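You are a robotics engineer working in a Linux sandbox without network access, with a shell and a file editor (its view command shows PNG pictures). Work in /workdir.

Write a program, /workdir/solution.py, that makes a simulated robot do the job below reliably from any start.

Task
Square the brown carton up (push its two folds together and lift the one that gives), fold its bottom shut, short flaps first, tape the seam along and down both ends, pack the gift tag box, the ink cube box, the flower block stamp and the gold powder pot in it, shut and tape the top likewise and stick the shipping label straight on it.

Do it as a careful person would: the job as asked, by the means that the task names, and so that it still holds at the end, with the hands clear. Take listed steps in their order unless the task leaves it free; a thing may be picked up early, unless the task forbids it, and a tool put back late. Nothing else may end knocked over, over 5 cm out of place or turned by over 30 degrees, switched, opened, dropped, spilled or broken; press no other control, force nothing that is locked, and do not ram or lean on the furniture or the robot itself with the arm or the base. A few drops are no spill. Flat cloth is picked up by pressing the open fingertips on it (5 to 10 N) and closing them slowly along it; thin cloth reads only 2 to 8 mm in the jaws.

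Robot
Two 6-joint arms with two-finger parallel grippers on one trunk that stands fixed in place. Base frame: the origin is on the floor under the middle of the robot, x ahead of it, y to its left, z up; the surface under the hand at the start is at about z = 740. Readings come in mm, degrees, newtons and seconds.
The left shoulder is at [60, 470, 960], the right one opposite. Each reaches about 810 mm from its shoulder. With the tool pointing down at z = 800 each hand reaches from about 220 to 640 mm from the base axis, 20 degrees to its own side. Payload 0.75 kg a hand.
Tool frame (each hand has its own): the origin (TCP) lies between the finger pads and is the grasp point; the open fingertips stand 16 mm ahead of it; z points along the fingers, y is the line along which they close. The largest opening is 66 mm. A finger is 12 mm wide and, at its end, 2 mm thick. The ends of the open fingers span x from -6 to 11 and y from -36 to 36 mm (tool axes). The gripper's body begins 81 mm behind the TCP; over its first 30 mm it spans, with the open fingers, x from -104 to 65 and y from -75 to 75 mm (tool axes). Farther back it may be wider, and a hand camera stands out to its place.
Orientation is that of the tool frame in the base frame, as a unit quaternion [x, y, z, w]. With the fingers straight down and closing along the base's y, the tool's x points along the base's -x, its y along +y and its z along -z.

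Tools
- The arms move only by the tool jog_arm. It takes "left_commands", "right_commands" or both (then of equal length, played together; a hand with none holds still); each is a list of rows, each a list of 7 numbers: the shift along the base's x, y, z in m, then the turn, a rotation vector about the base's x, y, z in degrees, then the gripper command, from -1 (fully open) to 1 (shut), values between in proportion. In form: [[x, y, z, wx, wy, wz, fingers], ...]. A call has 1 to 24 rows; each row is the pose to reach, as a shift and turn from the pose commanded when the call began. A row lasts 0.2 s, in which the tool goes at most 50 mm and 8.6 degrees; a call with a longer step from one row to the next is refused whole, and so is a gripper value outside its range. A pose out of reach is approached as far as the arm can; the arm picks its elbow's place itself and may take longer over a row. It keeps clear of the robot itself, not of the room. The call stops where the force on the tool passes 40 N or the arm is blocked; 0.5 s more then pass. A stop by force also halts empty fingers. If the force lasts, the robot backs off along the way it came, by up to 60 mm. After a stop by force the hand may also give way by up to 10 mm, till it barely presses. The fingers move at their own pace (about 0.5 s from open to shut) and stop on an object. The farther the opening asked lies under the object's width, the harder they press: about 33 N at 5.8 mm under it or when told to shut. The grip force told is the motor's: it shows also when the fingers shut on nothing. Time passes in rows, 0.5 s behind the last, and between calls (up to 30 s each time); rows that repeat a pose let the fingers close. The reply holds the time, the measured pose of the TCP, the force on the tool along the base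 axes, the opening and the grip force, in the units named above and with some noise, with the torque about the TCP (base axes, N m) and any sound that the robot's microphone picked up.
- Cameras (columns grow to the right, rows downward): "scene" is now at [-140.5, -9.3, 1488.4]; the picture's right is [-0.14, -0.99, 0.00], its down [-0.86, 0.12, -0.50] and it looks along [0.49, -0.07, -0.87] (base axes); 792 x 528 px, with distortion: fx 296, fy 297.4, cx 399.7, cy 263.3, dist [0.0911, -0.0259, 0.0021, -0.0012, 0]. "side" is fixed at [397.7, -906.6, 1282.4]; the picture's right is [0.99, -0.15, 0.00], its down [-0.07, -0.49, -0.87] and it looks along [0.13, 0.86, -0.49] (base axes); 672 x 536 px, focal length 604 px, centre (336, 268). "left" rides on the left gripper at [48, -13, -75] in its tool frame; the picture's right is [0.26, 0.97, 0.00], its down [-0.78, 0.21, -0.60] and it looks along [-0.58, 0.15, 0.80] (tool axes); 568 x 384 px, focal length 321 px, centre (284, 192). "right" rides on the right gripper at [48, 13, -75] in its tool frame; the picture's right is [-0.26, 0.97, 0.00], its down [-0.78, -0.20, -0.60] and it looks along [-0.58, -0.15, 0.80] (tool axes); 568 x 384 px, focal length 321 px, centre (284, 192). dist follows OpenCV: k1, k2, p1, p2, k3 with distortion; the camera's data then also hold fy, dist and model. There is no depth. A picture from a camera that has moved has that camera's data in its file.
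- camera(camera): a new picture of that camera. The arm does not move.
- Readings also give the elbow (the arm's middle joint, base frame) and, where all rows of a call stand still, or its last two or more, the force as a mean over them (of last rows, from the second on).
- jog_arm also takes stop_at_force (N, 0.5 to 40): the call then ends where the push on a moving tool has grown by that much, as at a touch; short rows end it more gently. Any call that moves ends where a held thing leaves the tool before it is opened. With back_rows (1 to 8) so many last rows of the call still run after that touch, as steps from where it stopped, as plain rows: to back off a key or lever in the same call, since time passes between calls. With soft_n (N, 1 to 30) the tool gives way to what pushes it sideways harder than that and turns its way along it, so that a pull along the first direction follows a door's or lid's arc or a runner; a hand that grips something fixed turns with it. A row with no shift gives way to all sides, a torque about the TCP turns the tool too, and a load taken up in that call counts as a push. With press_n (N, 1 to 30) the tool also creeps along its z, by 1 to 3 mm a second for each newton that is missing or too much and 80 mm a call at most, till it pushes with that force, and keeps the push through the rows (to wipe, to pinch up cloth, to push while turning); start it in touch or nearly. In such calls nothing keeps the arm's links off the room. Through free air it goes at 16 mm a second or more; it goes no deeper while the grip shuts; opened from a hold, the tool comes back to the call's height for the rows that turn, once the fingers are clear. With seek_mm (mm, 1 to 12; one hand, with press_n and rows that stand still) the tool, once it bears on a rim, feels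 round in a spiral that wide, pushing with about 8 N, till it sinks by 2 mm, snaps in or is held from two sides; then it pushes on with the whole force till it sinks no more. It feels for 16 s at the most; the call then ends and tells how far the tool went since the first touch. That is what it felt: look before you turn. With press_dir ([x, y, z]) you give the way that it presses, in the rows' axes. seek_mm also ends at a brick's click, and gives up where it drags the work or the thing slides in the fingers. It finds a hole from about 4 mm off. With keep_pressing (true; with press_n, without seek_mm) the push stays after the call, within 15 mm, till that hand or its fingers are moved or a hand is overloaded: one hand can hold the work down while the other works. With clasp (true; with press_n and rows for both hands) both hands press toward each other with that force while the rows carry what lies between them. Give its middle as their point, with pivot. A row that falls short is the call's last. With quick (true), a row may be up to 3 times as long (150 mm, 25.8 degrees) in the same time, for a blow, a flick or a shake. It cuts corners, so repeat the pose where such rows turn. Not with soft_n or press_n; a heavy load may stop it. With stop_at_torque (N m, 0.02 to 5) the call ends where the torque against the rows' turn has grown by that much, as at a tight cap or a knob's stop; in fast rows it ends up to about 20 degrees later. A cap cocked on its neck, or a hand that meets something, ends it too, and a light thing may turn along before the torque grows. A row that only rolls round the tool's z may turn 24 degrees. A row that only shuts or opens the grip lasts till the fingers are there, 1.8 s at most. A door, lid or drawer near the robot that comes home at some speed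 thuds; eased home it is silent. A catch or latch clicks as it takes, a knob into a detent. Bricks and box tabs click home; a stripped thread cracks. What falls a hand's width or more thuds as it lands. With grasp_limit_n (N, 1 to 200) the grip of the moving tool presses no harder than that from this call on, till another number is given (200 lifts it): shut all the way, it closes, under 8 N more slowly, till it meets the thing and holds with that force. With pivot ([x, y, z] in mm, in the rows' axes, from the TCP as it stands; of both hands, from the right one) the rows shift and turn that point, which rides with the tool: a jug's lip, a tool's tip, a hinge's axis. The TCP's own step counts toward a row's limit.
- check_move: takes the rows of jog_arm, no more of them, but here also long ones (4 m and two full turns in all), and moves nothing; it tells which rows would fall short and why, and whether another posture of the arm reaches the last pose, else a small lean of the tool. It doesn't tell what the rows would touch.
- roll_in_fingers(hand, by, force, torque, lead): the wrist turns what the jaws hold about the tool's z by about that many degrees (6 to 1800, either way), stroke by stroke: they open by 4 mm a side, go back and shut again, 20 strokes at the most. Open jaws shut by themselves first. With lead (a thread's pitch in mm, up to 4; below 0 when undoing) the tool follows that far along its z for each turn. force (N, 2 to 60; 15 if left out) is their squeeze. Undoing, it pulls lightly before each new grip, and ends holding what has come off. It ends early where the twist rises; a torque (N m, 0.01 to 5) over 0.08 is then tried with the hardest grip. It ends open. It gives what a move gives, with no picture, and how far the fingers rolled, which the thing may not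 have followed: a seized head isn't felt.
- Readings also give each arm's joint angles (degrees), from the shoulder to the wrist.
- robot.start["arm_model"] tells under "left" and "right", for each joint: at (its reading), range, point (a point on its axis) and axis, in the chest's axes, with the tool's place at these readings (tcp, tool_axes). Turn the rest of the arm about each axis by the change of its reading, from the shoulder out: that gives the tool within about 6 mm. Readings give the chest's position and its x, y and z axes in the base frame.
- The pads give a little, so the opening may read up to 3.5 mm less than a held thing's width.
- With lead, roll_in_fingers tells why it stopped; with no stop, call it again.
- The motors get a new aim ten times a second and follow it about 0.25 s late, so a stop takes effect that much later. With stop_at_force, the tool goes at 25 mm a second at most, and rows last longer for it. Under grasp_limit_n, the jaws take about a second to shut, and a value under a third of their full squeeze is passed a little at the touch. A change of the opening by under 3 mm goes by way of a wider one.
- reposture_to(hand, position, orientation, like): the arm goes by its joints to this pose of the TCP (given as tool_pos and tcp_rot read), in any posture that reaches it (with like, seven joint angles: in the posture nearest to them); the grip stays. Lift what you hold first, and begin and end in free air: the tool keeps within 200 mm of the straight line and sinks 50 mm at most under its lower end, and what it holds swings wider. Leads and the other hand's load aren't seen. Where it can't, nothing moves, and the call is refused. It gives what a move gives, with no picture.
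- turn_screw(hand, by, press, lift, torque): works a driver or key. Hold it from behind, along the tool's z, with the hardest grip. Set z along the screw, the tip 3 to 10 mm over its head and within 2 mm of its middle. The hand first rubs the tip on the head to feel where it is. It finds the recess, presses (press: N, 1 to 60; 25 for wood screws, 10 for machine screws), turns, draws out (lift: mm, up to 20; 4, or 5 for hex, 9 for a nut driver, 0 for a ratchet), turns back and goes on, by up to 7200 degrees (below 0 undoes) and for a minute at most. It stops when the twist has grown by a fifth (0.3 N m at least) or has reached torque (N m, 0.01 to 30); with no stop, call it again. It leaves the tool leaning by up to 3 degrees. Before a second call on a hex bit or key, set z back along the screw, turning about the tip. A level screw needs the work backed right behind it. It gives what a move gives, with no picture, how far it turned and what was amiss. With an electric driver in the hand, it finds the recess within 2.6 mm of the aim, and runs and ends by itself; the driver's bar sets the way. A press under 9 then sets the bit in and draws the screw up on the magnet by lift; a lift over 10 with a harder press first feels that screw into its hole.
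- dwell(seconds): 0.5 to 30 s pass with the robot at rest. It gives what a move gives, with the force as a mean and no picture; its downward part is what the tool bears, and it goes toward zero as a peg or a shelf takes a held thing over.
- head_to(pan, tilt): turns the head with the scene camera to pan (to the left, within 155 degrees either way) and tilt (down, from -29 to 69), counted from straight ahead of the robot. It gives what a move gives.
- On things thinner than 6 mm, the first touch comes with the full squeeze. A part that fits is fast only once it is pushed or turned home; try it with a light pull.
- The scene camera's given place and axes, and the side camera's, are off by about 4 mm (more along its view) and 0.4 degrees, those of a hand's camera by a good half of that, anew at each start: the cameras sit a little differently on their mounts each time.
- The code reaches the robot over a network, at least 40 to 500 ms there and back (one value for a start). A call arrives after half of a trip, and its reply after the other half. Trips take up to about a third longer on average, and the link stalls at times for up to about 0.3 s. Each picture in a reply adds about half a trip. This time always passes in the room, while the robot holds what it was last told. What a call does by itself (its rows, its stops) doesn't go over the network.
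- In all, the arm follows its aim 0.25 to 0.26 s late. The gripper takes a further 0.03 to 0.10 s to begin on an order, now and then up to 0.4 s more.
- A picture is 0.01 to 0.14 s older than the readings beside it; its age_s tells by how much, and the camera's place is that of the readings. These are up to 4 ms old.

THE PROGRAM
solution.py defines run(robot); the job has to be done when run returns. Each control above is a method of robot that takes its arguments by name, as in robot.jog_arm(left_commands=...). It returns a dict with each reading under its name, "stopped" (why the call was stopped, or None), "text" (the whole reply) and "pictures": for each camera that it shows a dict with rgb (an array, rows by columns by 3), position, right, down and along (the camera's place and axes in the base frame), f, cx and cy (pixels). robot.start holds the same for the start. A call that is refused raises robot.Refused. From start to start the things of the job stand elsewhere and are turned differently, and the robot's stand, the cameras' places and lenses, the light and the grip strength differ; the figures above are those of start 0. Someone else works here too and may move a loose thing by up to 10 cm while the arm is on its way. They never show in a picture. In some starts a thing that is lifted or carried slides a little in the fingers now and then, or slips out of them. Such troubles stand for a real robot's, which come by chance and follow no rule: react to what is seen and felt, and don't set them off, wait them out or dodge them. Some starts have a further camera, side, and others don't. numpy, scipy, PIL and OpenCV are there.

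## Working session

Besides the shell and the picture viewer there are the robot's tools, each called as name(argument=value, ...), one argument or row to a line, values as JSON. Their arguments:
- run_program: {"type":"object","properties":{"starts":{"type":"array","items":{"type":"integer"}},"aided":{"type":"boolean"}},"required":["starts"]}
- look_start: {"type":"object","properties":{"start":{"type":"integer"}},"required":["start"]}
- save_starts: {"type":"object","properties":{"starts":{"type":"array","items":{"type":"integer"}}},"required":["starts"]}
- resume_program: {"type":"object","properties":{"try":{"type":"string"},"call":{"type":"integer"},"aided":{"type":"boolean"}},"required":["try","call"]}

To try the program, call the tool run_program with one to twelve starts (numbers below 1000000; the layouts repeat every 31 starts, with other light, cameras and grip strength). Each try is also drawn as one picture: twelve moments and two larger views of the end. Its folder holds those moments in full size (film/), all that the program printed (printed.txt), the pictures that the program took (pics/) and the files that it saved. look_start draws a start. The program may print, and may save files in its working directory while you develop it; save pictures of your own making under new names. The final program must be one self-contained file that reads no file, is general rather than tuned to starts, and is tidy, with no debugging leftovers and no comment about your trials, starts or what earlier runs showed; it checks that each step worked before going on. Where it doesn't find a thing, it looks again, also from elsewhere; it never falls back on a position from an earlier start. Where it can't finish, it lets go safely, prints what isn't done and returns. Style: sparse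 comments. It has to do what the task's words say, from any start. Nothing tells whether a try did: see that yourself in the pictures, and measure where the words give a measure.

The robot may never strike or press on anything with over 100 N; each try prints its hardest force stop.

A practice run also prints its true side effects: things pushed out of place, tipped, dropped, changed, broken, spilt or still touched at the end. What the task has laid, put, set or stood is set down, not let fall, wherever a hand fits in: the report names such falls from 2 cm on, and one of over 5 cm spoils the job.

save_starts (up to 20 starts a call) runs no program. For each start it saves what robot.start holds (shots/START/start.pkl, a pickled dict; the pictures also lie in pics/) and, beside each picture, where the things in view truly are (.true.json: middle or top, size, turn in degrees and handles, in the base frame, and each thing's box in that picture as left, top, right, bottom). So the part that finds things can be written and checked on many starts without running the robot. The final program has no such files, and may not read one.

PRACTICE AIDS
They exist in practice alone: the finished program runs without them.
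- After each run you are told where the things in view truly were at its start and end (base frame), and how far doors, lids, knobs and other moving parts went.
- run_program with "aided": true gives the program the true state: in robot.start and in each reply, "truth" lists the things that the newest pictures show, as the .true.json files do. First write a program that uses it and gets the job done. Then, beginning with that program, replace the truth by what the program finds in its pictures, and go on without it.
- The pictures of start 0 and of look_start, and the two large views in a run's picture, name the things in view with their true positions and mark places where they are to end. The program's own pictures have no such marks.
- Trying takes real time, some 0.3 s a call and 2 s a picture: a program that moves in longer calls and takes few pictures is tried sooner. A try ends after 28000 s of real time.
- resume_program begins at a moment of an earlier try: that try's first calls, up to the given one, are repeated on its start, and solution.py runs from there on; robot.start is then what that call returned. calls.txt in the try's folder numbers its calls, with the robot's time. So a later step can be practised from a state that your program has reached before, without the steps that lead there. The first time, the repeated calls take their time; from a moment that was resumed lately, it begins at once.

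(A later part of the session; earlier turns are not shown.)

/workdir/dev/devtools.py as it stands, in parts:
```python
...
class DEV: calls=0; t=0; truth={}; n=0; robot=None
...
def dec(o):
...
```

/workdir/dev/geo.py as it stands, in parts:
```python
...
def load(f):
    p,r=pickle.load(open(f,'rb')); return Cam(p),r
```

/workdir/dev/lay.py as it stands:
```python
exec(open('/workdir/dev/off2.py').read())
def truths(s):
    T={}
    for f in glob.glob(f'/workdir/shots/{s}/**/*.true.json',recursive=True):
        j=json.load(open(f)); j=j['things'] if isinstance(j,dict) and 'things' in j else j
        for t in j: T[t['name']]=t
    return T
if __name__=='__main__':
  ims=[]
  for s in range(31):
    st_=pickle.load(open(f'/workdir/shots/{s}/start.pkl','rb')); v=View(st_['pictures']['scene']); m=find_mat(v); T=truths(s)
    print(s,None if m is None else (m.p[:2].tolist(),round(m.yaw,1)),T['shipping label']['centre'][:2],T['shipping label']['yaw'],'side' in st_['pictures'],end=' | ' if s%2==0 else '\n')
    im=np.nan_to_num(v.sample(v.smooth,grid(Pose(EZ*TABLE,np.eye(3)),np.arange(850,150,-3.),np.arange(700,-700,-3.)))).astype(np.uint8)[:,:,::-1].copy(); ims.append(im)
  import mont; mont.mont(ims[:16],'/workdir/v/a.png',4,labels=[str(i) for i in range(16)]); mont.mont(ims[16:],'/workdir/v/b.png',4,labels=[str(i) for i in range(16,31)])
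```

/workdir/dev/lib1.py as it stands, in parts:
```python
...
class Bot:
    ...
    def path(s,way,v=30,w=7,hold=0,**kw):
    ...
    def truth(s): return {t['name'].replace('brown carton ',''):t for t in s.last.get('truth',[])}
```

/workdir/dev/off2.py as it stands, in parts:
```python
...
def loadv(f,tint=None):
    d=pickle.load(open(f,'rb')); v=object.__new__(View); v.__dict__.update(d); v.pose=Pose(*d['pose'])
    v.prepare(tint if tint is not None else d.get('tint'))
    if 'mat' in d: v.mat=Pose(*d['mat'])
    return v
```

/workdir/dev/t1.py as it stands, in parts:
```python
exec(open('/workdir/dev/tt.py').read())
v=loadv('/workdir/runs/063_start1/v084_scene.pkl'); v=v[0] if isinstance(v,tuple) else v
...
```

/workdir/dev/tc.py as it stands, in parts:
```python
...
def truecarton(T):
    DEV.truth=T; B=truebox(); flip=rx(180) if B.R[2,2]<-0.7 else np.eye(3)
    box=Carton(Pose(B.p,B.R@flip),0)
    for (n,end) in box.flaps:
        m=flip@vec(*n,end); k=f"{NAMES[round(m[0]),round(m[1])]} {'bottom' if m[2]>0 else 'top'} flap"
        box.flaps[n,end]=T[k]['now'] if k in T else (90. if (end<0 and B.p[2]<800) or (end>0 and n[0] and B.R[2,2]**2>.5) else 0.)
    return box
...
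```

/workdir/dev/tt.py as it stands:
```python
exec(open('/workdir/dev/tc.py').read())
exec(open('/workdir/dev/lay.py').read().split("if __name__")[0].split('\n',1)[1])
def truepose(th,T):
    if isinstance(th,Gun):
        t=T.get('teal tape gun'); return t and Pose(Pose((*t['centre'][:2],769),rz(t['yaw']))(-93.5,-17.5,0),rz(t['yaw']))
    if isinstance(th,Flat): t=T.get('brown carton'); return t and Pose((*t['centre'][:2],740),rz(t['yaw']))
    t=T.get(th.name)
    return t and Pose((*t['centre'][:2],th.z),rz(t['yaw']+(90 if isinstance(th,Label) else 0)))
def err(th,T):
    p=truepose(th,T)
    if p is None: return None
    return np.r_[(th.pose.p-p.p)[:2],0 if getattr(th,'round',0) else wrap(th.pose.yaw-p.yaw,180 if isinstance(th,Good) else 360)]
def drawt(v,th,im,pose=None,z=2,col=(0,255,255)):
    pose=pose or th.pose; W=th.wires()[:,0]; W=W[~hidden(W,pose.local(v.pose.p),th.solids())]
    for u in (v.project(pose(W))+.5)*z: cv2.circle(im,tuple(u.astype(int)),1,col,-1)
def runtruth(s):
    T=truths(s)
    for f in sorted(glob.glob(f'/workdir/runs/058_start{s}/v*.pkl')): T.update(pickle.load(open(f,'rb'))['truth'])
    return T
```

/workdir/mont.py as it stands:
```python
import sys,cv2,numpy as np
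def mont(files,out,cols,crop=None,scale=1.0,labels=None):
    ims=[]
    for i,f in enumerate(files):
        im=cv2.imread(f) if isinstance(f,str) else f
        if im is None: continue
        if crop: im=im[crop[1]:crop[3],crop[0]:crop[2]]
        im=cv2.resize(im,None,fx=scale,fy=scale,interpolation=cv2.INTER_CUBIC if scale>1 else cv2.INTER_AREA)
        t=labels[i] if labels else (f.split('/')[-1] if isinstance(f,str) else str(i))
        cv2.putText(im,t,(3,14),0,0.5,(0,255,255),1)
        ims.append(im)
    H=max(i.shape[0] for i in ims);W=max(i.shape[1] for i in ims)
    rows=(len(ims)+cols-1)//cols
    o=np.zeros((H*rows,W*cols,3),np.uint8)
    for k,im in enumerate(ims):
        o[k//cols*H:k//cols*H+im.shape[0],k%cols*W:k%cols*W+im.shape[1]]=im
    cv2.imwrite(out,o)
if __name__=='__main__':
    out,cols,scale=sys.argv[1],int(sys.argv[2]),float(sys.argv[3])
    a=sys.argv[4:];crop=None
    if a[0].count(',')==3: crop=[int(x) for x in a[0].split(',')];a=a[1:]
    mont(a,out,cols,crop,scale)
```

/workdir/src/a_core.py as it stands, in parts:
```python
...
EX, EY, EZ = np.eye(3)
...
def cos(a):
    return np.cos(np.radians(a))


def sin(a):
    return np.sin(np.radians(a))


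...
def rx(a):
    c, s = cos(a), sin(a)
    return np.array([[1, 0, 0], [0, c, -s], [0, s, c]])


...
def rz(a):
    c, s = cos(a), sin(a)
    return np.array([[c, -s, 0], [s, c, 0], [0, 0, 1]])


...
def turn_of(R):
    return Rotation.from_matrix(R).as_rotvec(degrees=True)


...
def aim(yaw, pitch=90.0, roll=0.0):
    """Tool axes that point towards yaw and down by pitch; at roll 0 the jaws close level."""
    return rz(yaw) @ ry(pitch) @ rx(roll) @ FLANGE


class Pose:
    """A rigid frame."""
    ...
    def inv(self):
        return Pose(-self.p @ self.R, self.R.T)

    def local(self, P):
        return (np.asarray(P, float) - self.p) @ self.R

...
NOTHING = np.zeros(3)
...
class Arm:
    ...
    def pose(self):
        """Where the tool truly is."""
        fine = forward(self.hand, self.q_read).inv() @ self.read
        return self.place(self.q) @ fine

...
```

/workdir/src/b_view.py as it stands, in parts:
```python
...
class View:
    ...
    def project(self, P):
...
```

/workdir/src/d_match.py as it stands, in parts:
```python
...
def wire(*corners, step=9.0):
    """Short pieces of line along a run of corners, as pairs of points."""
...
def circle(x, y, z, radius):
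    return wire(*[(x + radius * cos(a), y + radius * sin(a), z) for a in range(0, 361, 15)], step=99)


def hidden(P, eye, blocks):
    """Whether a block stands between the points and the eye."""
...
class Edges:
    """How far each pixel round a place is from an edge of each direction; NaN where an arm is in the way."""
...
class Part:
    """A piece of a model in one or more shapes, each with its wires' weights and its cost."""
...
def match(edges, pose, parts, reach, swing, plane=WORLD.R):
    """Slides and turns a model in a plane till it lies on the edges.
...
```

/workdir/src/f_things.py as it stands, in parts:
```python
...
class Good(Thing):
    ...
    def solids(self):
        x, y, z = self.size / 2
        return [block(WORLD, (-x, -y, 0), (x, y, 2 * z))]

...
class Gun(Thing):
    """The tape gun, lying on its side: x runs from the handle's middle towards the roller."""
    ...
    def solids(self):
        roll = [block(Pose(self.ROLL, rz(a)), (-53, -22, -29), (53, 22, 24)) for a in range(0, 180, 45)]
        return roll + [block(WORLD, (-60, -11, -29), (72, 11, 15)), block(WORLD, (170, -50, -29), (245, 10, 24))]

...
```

View /workdir/v/a.png

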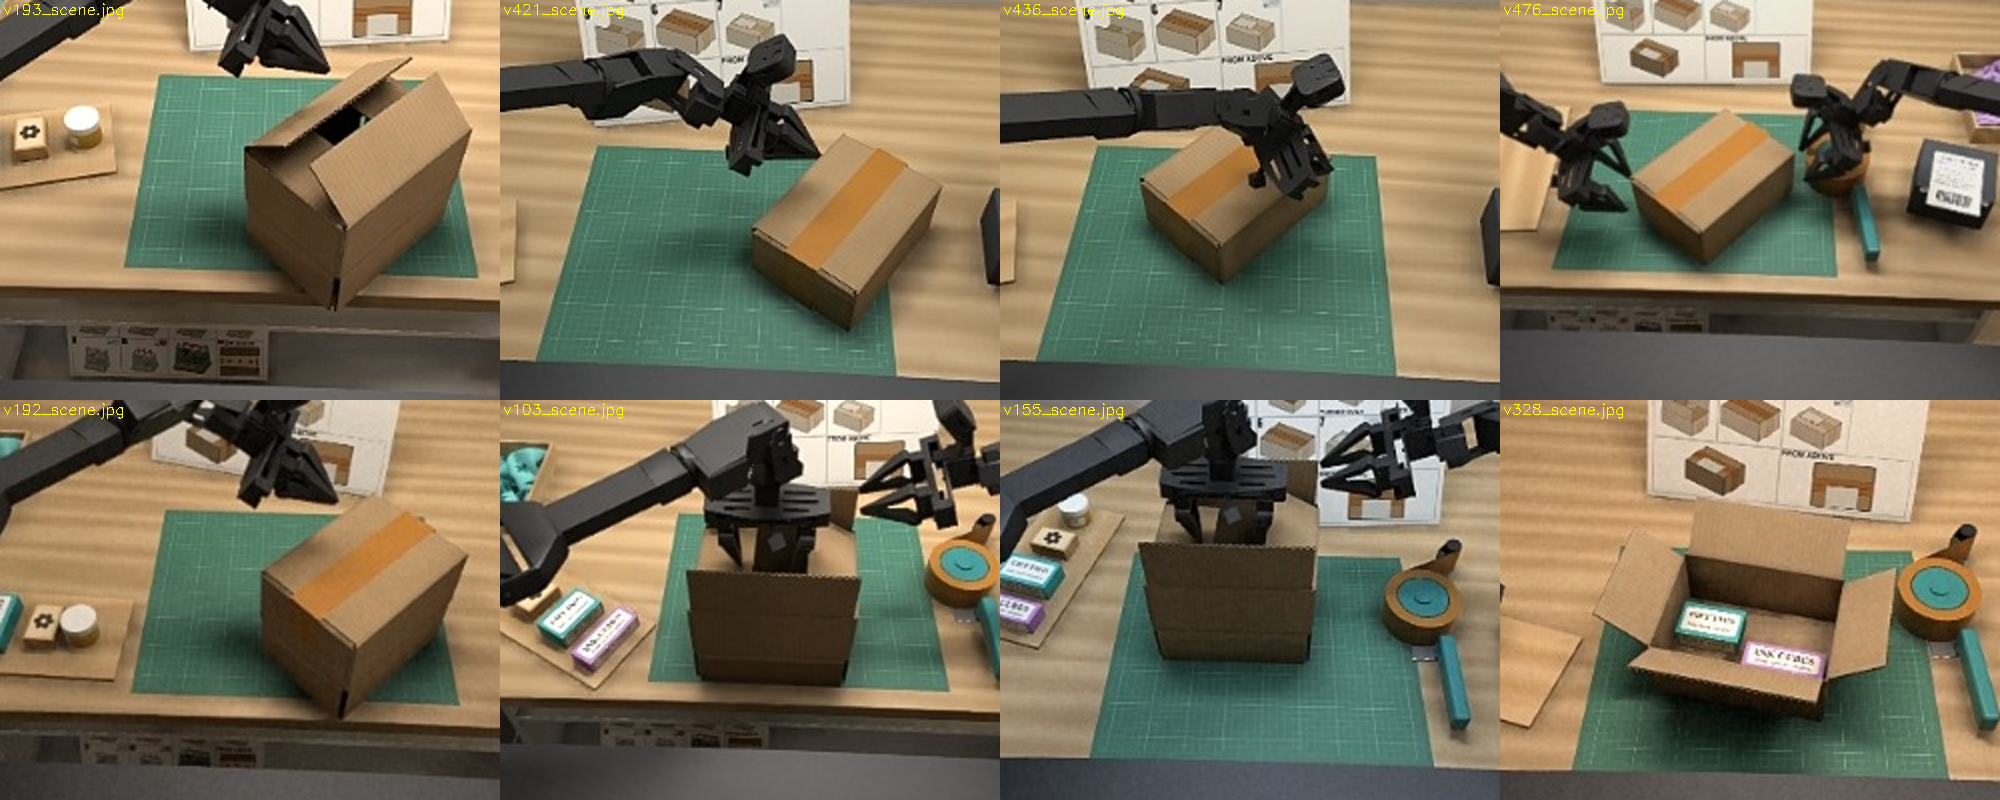

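```bash
cd /workdir; grep -E "heard|lay_tape" runs/067_start27/log.txt | cut -c1-150; grep -E "heard" runs/067_start5/log.txt | cut -c1-80 | tr '\n' ';'; python3 mont.py v/a.png 4 1.0 60,80,560,500 runs/067_start2/v169_side.jpg runs/067_start2/v174_side.jpg runs/067_start2/v194_side.jpg runs/065_start1/v175_side.jpg runs/067_start27/v44[3-6]_side.jpg runs/067_start27/v475_side.jpg runs/067_start5/v435_side.jpg runs/067_start3/v327_side.jpg
```

```text
[178 415s] lay_tape:1884 q0.63 n230 d5 box [420. -73.] y-35 s0 [99, 99, 45, 72] err [-1.  -2.4 -0.1] [ 0. -0. -0.] true [86, 87, 45, 49] th90
[185 423s] lay_tape:1890 q0.56 n224 d3 box [418. -74.] y-35 s0 [99, 102, 81, 81] err [-2.5 -2.2 -0.1] [ 0. -0.  0.] true [90, 90, 90, 90] th90
[189 434s]   text: heard: rip, rip
[190 437s]   text: heard: rip
[191 442s]   text: heard: rip, rip, rip
[193 449s]   text: heard: rip
[197 459s]   text: heard: rip, rip
[199 470s]   text: heard: rip, rip
[201 477s]   text: heard: snap
[206 486s] lay_tape:1909 q0.56 n273 d2 box [419. -73.] y-35 s0 [102, 102, 78, 63] err [-1.9 -2.1 -0.1] [-0.  0.  0.] true [90, 90, 90, 90] th90
[417 943s] lay_tape:1884 q0.58 n172 d3 box [423. -78.] y-35 s0 [102, 102, 48, 48] err [ 0.2 -2.8 -0.3] [ 0. -0.  0.] true [87, 87, 48, 48] th90
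[424 951s] lay_tape:1890 q0.53 n155 d4 box [420. -78.] y-36 s0 [99, 102, 90, 78] err [-3.5 -3.5 -0.3] [ 0. -0. -1.] true [90, 90, 90, 90] th90
[428 963s]   text: heard: rip, rip, snap, rip, rip
[429 966s]   text: heard: rip
[430 970s]   text: heard: rip, rip, rip
[436 988s]   text: heard: rip, rip, rip
[438 998s]   text: heard: rip, snap, rip
[439 1003s]   text: heard: rip
[440 1005s]   text: heard: snap
[445 1015s] lay_tape:1909 q0.58 n183 d1 box [419. -78.] y-35 s0 [99, 111, 117, 60] err [-4.6 -2.1 -0.2] [ 0. -0.  0.] true [90, 90, 90, 90] th90
[179 473s]   text: heard: rip, rip;[181 481s]   text: heard: rip, rip, rip;[187 500s]   text: heard: rip, rip, rip;[189 511s]   text: heard: rip, rip;[190 516s]   text: heard: snap;[405 1048s]   text: heard: rip, snap, rip, rip;[406 1051s]   text: heard: rip;[407 1056s]   text: heard: rip, rip, rip;[413 1076s]   text: heard: rip, rip, rip;[415 1086s]   text: heard: rip, rip, snap, rip;[416 1091s]   text: heard: snap;
```

View /workdir/v/a.png

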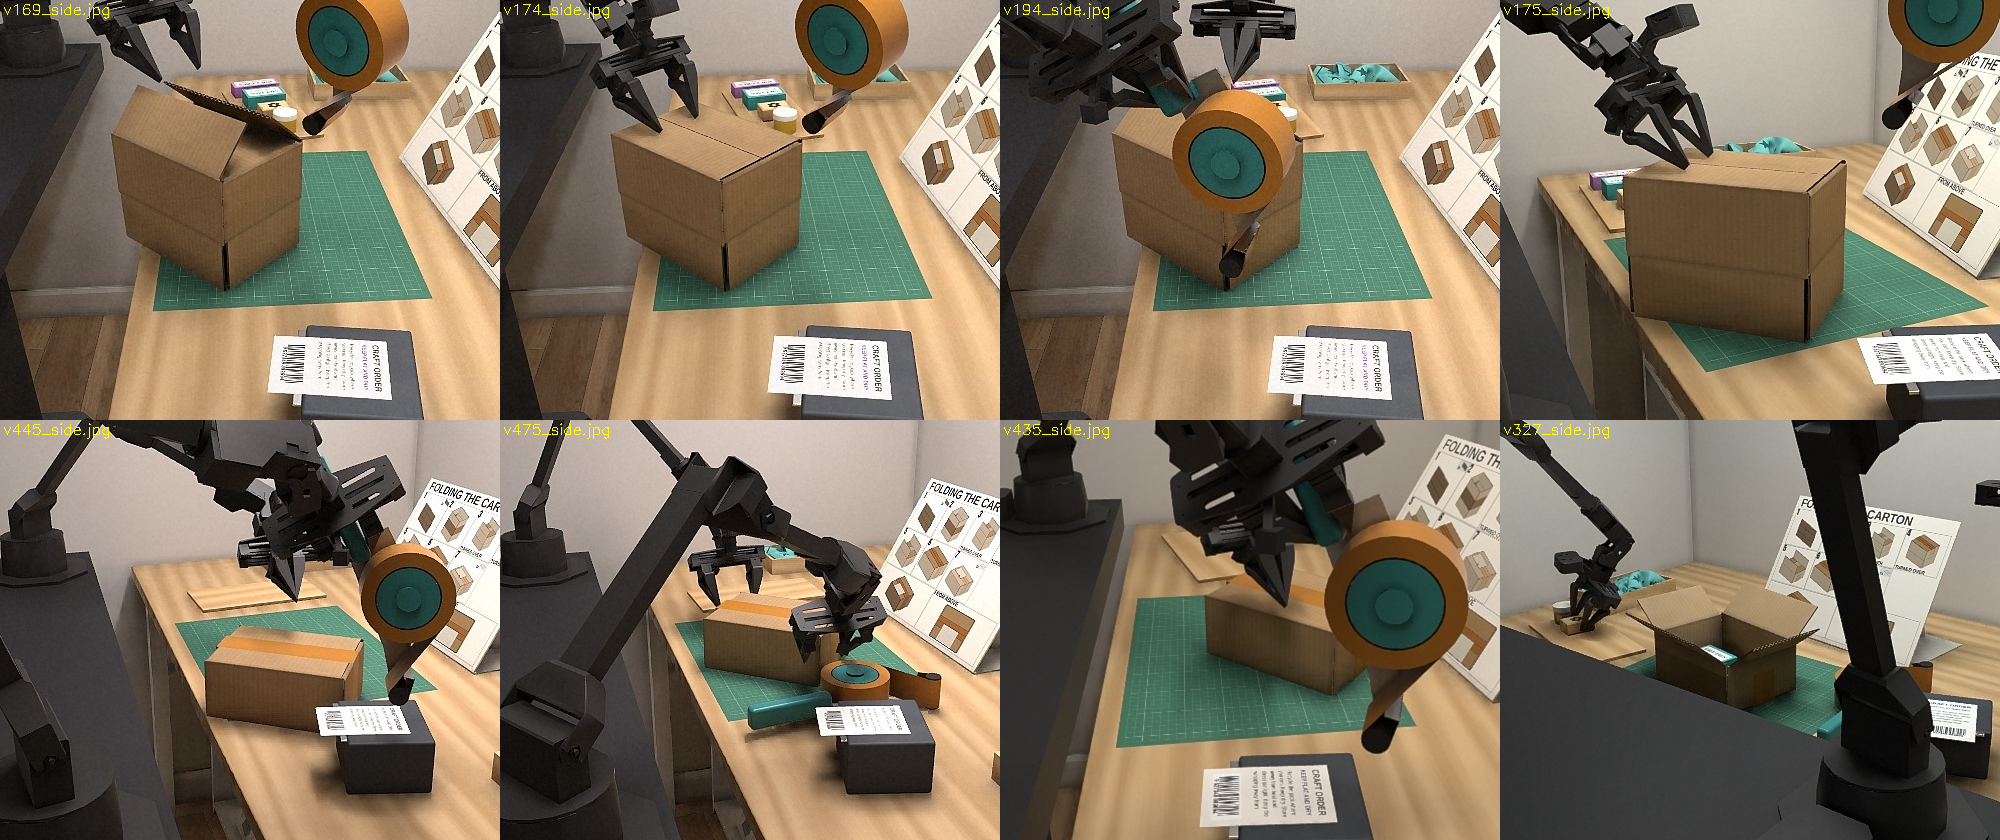

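```bash
cd /workdir; ls runs/067_start27/v4[4-7]*{left,right}.jpg runs/067_start5/v4[2-7]*{left,right}.jpg; python3 mont.py v/a.png 3 1.0 runs/067_start27/v4[4-7]*{left,right}.jpg; cat runs/067_start27/calls.txt | sed -n 424,441p | tr '\n' ';'
```

```text
runs/067_start27/v449_left.jpg
runs/067_start27/v450_right.jpg
runs/067_start27/v455_left.jpg
runs/067_start27/v456_right.jpg
runs/067_start27/v472_left.jpg
runs/067_start27/v473_right.jpg
runs/067_start5/v426_left.jpg
runs/067_start5/v427_right.jpg
runs/067_start5/v432_left.jpg
runs/067_start5/v433_right.jpg
424 952.8 s camera;425 955.1 s jog_arm;426 956.2 s jog_arm;427 957.4 s jog_arm;428 962.9 s jog_arm;429 965.9 s jog_arm;430 970.2 s jog_arm;431 972.2 s jog_arm;432 978.0 s jog_arm;433 979.9 s jog_arm;434 981.2 s jog_arm;435 982.9 s jog_arm;436 988.1 s jog_arm;437 993.6 s jog_arm;438 998.1 s jog_arm;439 1003.1 s jog_arm;440 1005.2 s jog_arm;441 1007.0 s jog_arm;
```

View /workdir/v/a.png

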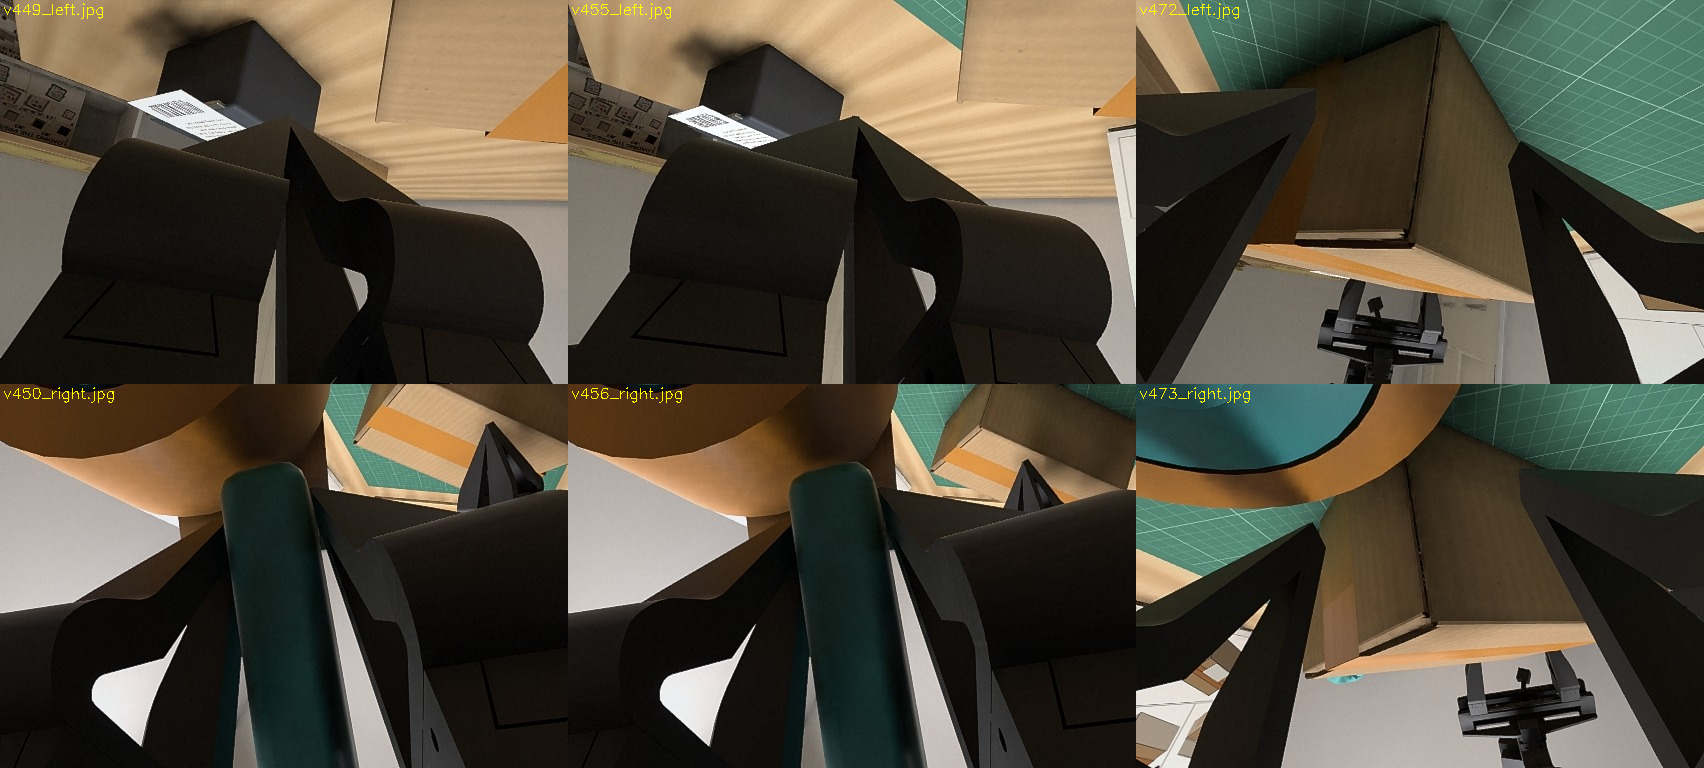

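```bash
cd /workdir; cat > dev/t2.py <<'E'
exec(open('/workdir/dev/tt.py').read())
ims=[]
def wall(f,s):
    v=loadv(f); DEV.truth=v.truth
    try: box=truecarton(v.truth)
    except Exception as e: print(f,e); return
    U=box.pose
    if U.R[2,2]<0: U=U@Pose(NOTHING,rx(180))
    if (U.R[1,0]>0): U=U@Pose(NOTHING,rz(180))
    Y,Z=np.meshgrid(np.arange(-85,85,.5),np.arange(60,-60,-.5)); P=U(np.stack([np.full(Y.shape,s*108.5),Y,Z],-1)); uv=v.project(P.reshape(-1,3)).reshape(*Y.shape,2).astype(np.float32)
    im=cv2.remap(v.rgb[:,:,::-1].copy(),uv[...,0],uv[...,1],cv2.INTER_CUBIC); im=np.clip(im*(120/np.median(im[...,2])),0,255).astype(np.uint8)
    for z in range(-50,51,10): cv2.line(im,(0,120-2*z),(14 if z%50 else 40,120-2*z),(255,255,255),1)
    cv2.putText(im,f[-26:-4],(40,12),0,.4,(0,255,255)); ims.append(im)
R='/workdir/runs/'
for f,s in (('065_start1/v192_scene',-1),('067_start27/v205_scene',-1),('067_start27/v444_scene',-1),('067_start27/v472_left',-1),('067_start27/v473_right',1),('067_start5/v421_scene',-1)): wall(R+f+'.pkl',s)
cv2.imwrite('/workdir/v/a.png',np.hstack(ims))
E
python3 dev/t2.py
```

```text
(no output)
```

View /workdir/v/a.png

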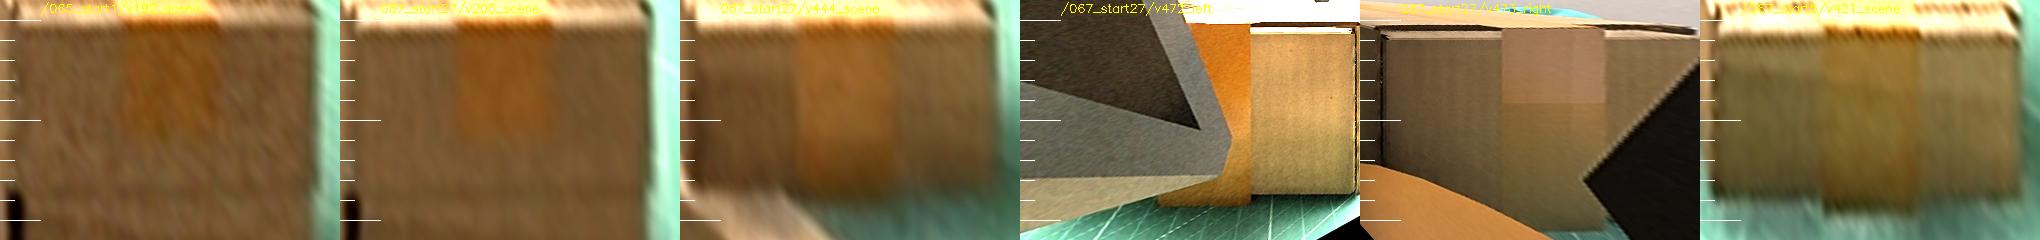

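```bash
cd /workdir; python3 mont.py v/a.png 2 3.5 420,60,672,380 runs/067_start0/v112_side.jpg runs/066_start1/v288_side.jpg; grep -n "tail\|leaflet" dev/*.py dev/old/* 2>/dev/null | head -5
```

```text
(no output)
```

View /workdir/v/a.png

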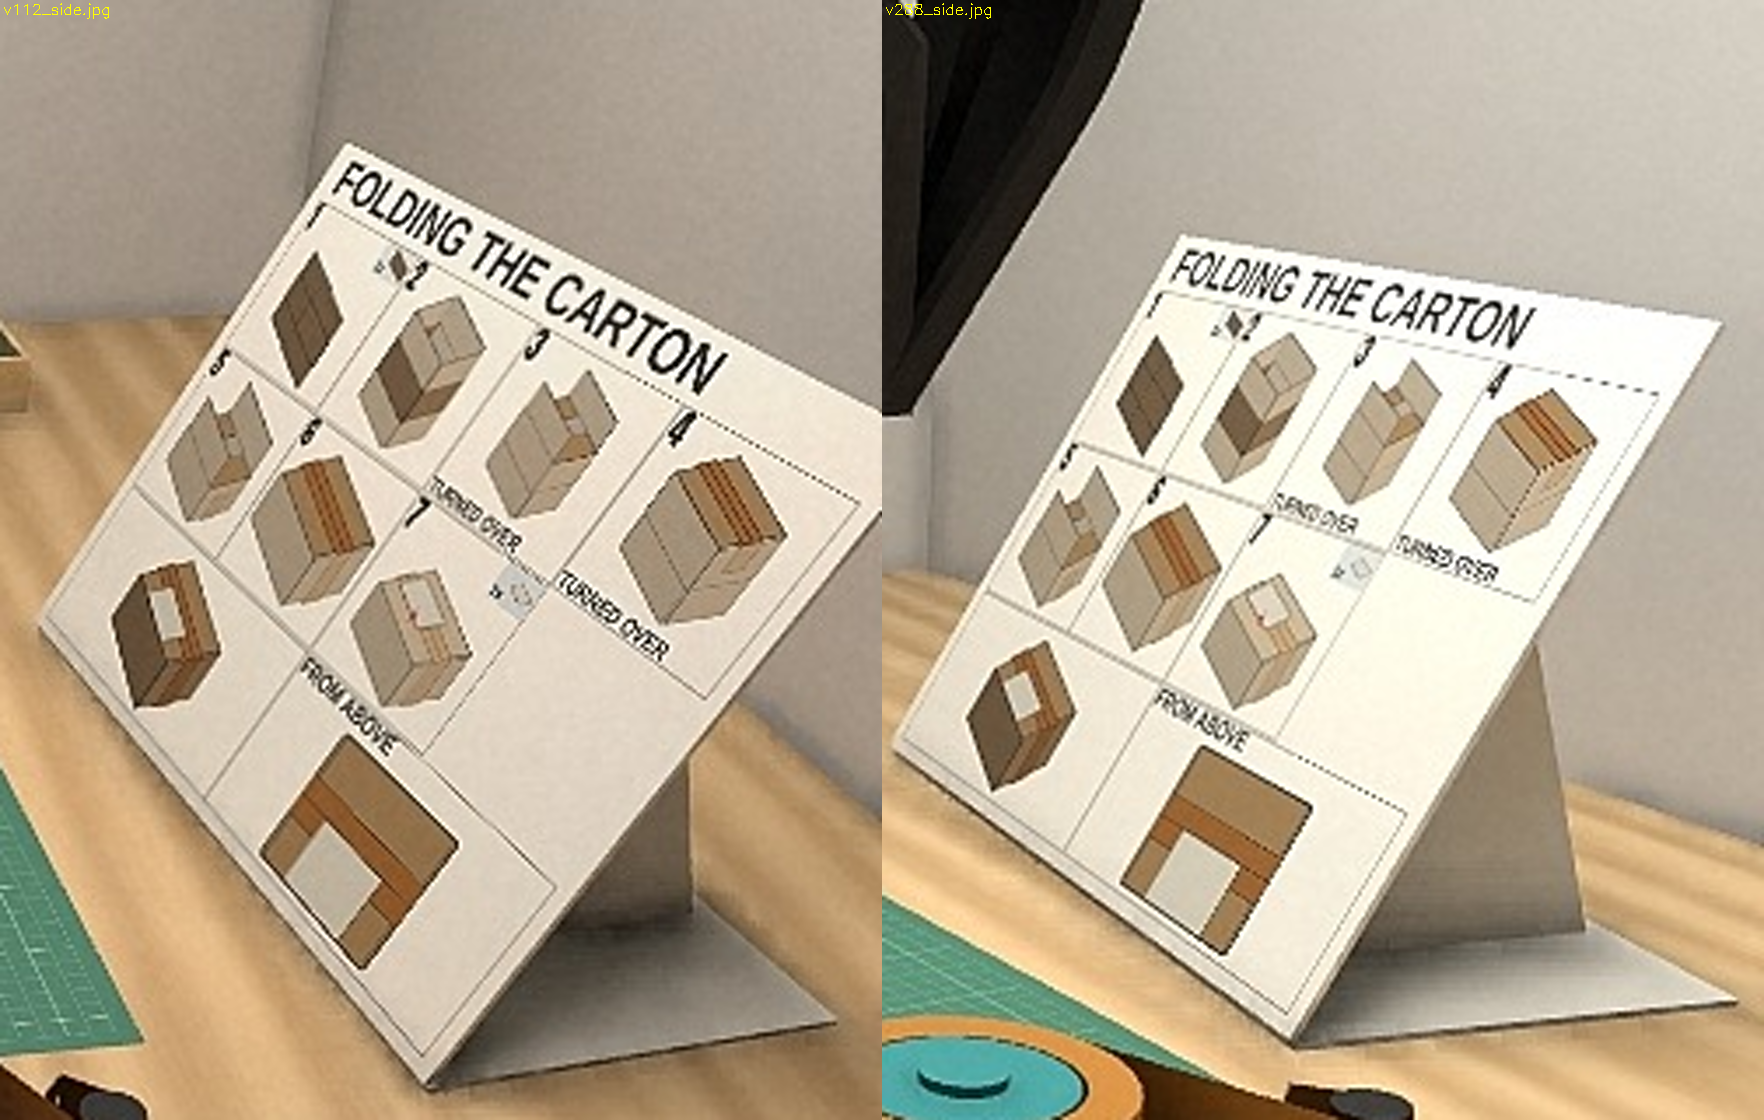

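```bash
cd /workdir; cat > dev/t3.py <<'E'
exec(open('/workdir/dev/tt.py').read())
ims=[]
for run,ck,fs in (('067_start2',5,(156,173,193)),('067_start27',5,(184,)),('067_start3',5,(0,)),('065_start1',5,(174,))):
    S=dec(json.load(open(f'/workdir/runs/{run}/ck_{ck}.json'))['state']); arm=S['rig']['right']; print(run,arm.hold.p,turn_of(arm.hold.R@aim(180).T),arm.width,S['rig'].things['carton'].pose.p,S['rig'].things['carton'].pose.yaw)
    n=json.load(open(f'/workdir/runs/{run}/ck_{ck}.json'))['calls']
    allf=sorted(glob.glob(f'/workdir/runs/{run}/v*_scene.pkl'))
    for k in fs:
        f=[f for f in allf if int(f[-13:-10])>=(k or n+6)][0]; v=loadv(f); p,R,w,q=v.arms['right']; G=Pose(p,R)@arm.hold.inv()
        im=cv2.resize(v.rgb[:,:,::-1],None,fx=3,fy=3,interpolation=cv2.INTER_CUBIC); g=Gun(); drawt(v,g,im,G,3)
        for z in (-24,24): cv2.circle(im,tuple(((v.project(G(Gun.ROLLER+EZ*z))+.5)*3).astype(int)),3,(0,0,255),-1)
        t=v.truth.get('teal tape gun'); print('  ',f[-13:],'belief',G(93.5,17.5,0),'true',t and {k:t[k] for k in t if k in('centre','yaw','tilt')},w)
        c=(v.project(G(120,0,0))*3).astype(int); ims.append(cv2.copyMakeBorder(im,200,200,200,200,0)[c[1]:c[1]+400,c[0]+50:c[0]+380])
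cv2.imwrite('/workdir/v/a.png',np.hstack(ims))
E
python3 dev/t3.py
```

```text
067_start2 [59.7  0.  -0.1] [ -0. -45.  -0.] 21.8 [445. -95. 861.] -45.0
   156_scene.pkl belief [ 591.5 -239.9 1114.1] true {'centre': [592.0, -239.0, 1112.0], 'yaw': 5.0, 'tilt': 99} 21.8
   173_scene.pkl belief [ 589.6 -241.5 1125.7] true {'centre': [589.0, -240.0, 1124.0], 'yaw': 6.0, 'tilt': 100} 21.8
   193_scene.pkl belief [ 455.2 -331.2 1040.5] true {'centre': [456.0, -334.0, 1030.0], 'yaw': -16.0, 'tilt': 92} 21.8
067_start27 [58.3  0.   1.5] [ -0. -45.  -0.] 21.7 [425. -75. 861.] -35.0
   184_scene.pkl belief [ 591.9 -192.9 1123.3] true {'centre': [590.0, -192.0, 1121.0], 'yaw': -26.0, 'tilt': 91} 21.7
067_start3 [58.9  0.  -0.2] [ -0. -45.  -0.] 21.8 [ 425. -115.  861.] -35.0
   204_scene.pkl belief [ 595.6 -233.2 1107.6] true {'centre': [587.0, -234.0, 1108.0], 'yaw': -34.0, 'tilt': 90} 21.8
065_start1 [58.6  0.   0.4] [ -0. -45.  -0.] 21.7 [ 425. -115.  861.] -45.0
   174_scene.pkl belief [ 569.  -261.9 1126.1] true {'centre': [566.0, -259.0, 1125.0], 'yaw': -13.0, 'tilt': 95} 21.7
```

View /workdir/v/a.png

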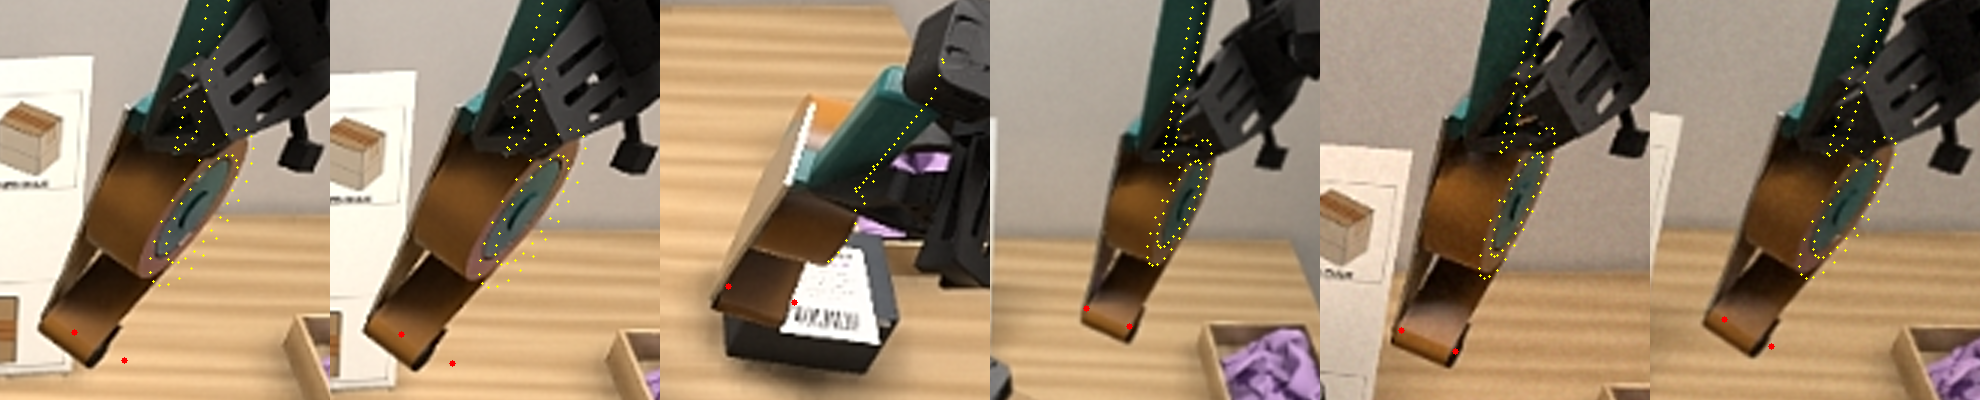

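```bash
cd /workdir; cat > dev/t4.py <<'E'
exec(open('/workdir/dev/tt.py').read())
ims=[]
def W():
    x,y,_=Gun.ROLL; a,b,_=Gun.ROLLER
    return np.concatenate([circle(x,y,z,55) for z in (25,-25)]+[circle(x,y,25,38)]+[circle(a,b,z,13) for z in (25,-25)])
for run in ('067_start27','067_start3','067_start5'):
    f=[f for f in sorted(glob.glob(f'/workdir/runs/{run}/v*_right.pkl')) if int(f[-13:-10])>140][0]; v=loadv(f); g=Gun(); G=truepose(g,v.truth)
    print(f,v.truth.get('teal tape gun'))
    if G is None: continue
    im=cv2.resize(v.rgb[:,:,::-1],None,fx=1,fy=1)
    for u in (v.project(G(W()[:,0]))+.5): cv2.circle(im,tuple(u.astype(int)),1,(0,255,255),-1)
    ims.append(im)
cv2.imwrite('/workdir/v/a.png',np.hstack(ims))
# top view from the survey
for run in ('067_start27','067_start3','067_start5','067_start2','067_start0','067_start12'):
  for f in sorted(glob.glob(f'/workdir/runs/{run}/v0[0-3]*_right.pkl')):
    v=loadv(f); G=truepose(Gun(),v.truth)
    if G is None: continue
    uv=v.project(G(np.array([[60,-50,0],[250,-50,0],[250,80,0],[60,80,0.]])))
    if (uv>0).all() and (uv<(568,384)).all(): print(f,np.linalg.norm(v.pose.p-G(150,0,0)).round(),G.local(v.pose.p))
E
python3 dev/t4.py; python3 mont.py v/b.png 4 3 300,80,480,260 runs/067_start2/v169_side.jpg runs/065_start1/v175_side.jpg runs/067_start27/v185_side.jpg runs/067_start5/v174_side.jpg 2>/dev/null;  python3 mont.py v/b.png 3 2.5 380,180,600,430 runs/067_start27/v445_side.jpg runs/067_start5/v435_side.jpg runs/067_start27/v206_side.jpg
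```

```text
/workdir/runs/067_start27/v150_right.pkl None
/workdir/runs/067_start3/v174_right.pkl {'name': 'teal tape gun', 'centre': [422.0, -231.0, 769.0], 'size': [307.0, 125.0, 58.0], 'yaw': 3.0, 'tilt': 0, 'foot_top_z': [740.0, 798.0], 'handles': [[329.0, -253.0, 769.0]]}
/workdir/runs/067_start5/v146_right.pkl {'name': 'teal tape gun', 'centre': [431.0, -186.0, 769.0], 'size': [307.0, 125.0, 58.0], 'yaw': 6.0, 'tilt': 0, 'foot_top_z': [740.0, 798.0], 'handles': [[340.0, -213.0, 769.0]]}
/workdir/runs/067_start27/v022_right.pkl 393.0 [-103.6  104.4  281.7]
/workdir/runs/067_start27/v024_right.pkl 378.0 [-71.8 178.4 248.1]
/workdir/runs/067_start27/v026_right.pkl 242.0 [203.1 -97.2 215.4]
/workdir/runs/067_start3/v020_right.pkl 424.0 [-152.8  101.   279.5]
/workdir/runs/067_start3/v022_right.pkl 406.0 [-119.   179.6  246.1]
/workdir/runs/067_start3/v028_right.pkl 235.0 [159.4 -87.1 217.9]
/workdir/runs/067_start5/v020_right.pkl 447.0 [-176.6  119.6  281. ]
/workdir/runs/067_start5/v022_right.pkl 430.0 [-143.4  195.7  246.3]
/workdir/runs/067_start5/v028_right.pkl 228.0 [140.  -77.8 213.8]
/workdir/runs/067_start2/v020_right.pkl 414.0 [-140.1   89.4  281.3]
/workdir/runs/067_start2/v022_right.pkl 402.0 [-120.8  168.8  244.8]
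/workdir/runs/067_start2/v026_right.pkl 228.0 [191.8 -63.  215.5]
/workdir/runs/067_start0/v020_right.pkl 412.0 [-127.8  115.3  281. ]
/workdir/runs/067_start0/v022_right.pkl 403.0 [-100.8  195.8  246.8]
/workdir/runs/067_start0/v028_right.pkl 228.0 [201.6 -46.1 217.7]
/workdir/runs/067_start12/v022_right.pkl 426.0 [-161.3   76.3  280.1]
/workdir/runs/067_start12/v024_right.pkl 411.0 [-139.6  155.5  246.6]
/workdir/runs/067_start12/v030_right.pkl 232.0 [166.2 -84.6 214.9]
```

View /workdir/v/a.png

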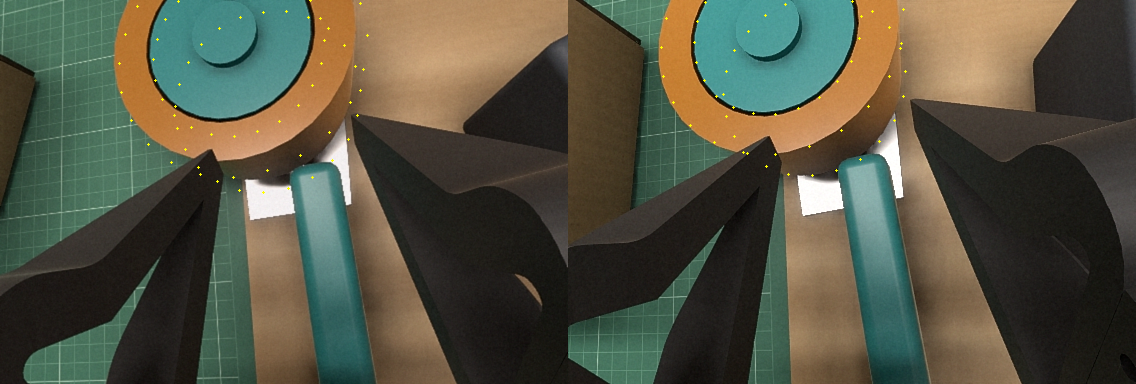

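View /workdir/v/b.png

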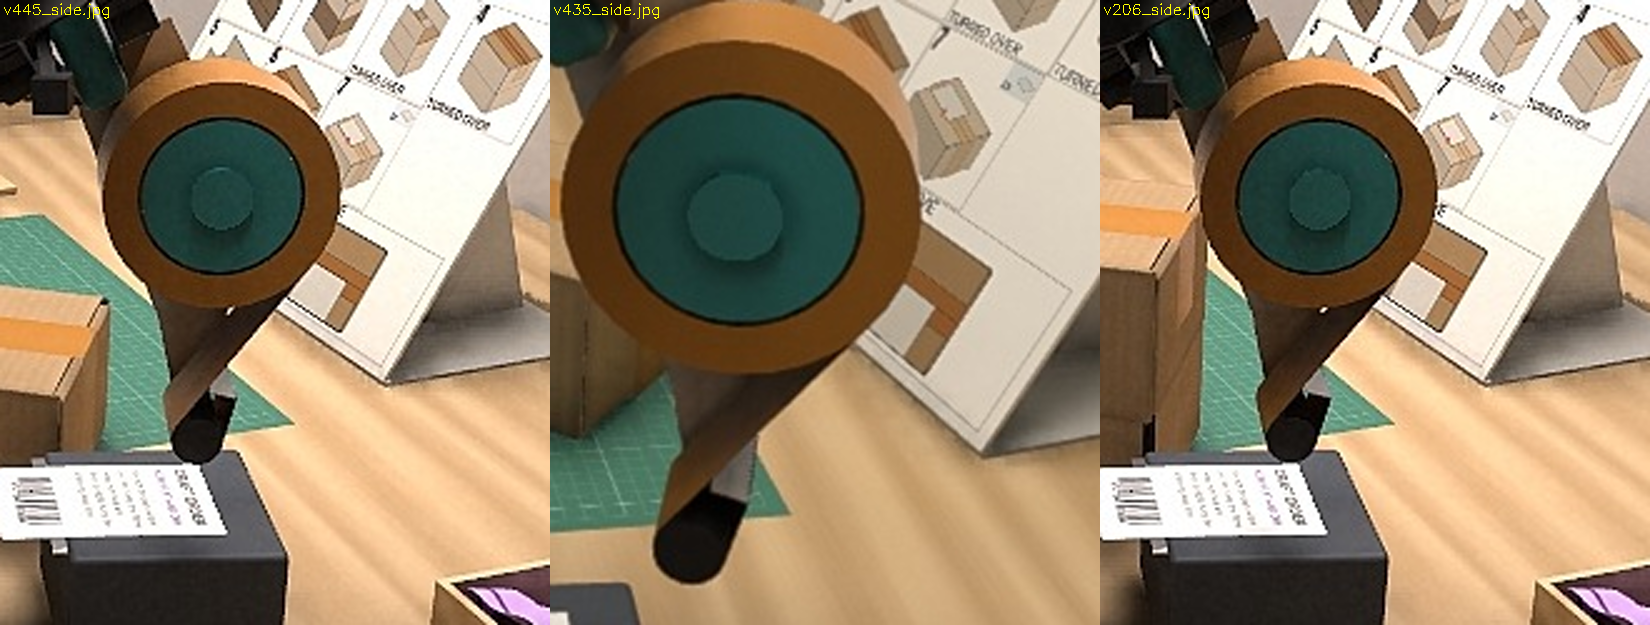

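```bash
cd /workdir; cat > dev/t5.py <<'E'
exec(open('/workdir/dev/tt.py').read())
def held_wires():
    x,y,_=Gun.ROLL; a,b,_=Gun.ROLLER
    return np.concatenate([circle(x,y,z,r) for z,r in ((25,55),(25,38),(-25,55))]
        +[wire((x+55*cos(25),y+55*sin(25),z),(a-12,b-6,z),(a,b-13,z),step=6) for z in (25,-25)]
        +[wire((a+13*cos(t),b+13*sin(t),-25),(a+13*cos(t),b+13*sin(t),25),step=6) for t in (-60,)]
        +[wire((-60,s,z),(50,s,z)) for s,z in ((-9,14),(9,14),(-9,-14),(9,-14))])
ims=[]
for run in ('067_start2','067_start27','067_start3','067_start5','065_start1'):
  for ck in (5,12):
    if not os.path.exists(f'/workdir/runs/{run}/ck_{ck}.json'): continue
    J=json.load(open(f'/workdir/runs/{run}/ck_{ck}.json')); arm=dec(J['state'])['rig']['right']
    allf=sorted(glob.glob(f'/workdir/runs/{run}/v*_scene.pkl'))
    for k in (6,):
        f=[f for f in allf if int(f[-13:-10])>=J['calls']+k][0]; v=loadv(f); p,R,w,q=v.arms['right']; G=Pose(p,R)@arm.hold.inv()
        pad=Pose(arm.hold.p,np.eye(3)); Wr=held_wires()-pad.p; t=time.time()
        blocks=[(pad.inv()@a,b) for a,b in Gun().solids()[:5]]
        P,_,qual,n=match([Edges(v,G(110,0,0),200,None)],G@pad,[Part([Wr],blocks=blocks)],8,24,G.R@rx(90))
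        G2=P@pad.inv(); d=(G@pad).inv()@P
        im=cv2.resize(v.rgb[:,:,::-1],None,fx=3,fy=3,interpolation=cv2.INTER_CUBIC)
        X=held_wires()[:,0]; X=X[~hidden(X,G2.local(v.pose.p),Gun().solids()[:5])]
        for u in (v.project(G2(X))+.5)*3: cv2.circle(im,tuple(u.astype(int)),1,(0,255,255),-1)
        T=v.truth.get('teal tape gun'); print(run,ck,'q',round(qual,2),n,d.p,turn_of(d.R),'tilt',np.degrees(np.arccos(G2.R[2,2])).round(1),T and (T['tilt'],G2.R.T@(G2(93.5,17.5,0)-T['centre'])),round(time.time()-t,1))
        c=(v.project(G(120,0,0))*3).astype(int); ims.append(cv2.copyMakeBorder(im,250,250,200,200,0)[c[1]:c[1]+450,c[0]+70:c[0]+330])
cv2.imwrite('/workdir/v/a.png',np.hstack(ims))
E
python3 dev/t5.py | sed 's/np.float64//g'
```

```text
Traceback (most recent call last):
  File "/workdir/dev/t5.py", line 11, in <module>
    if not os.path.exists(f'/workdir/runs/{run}/ck_{ck}.json'): continue
           ^^
NameError: name 'os' is not defined. Did you mean: 'cos'? Or did you forget to import 'os'?
```

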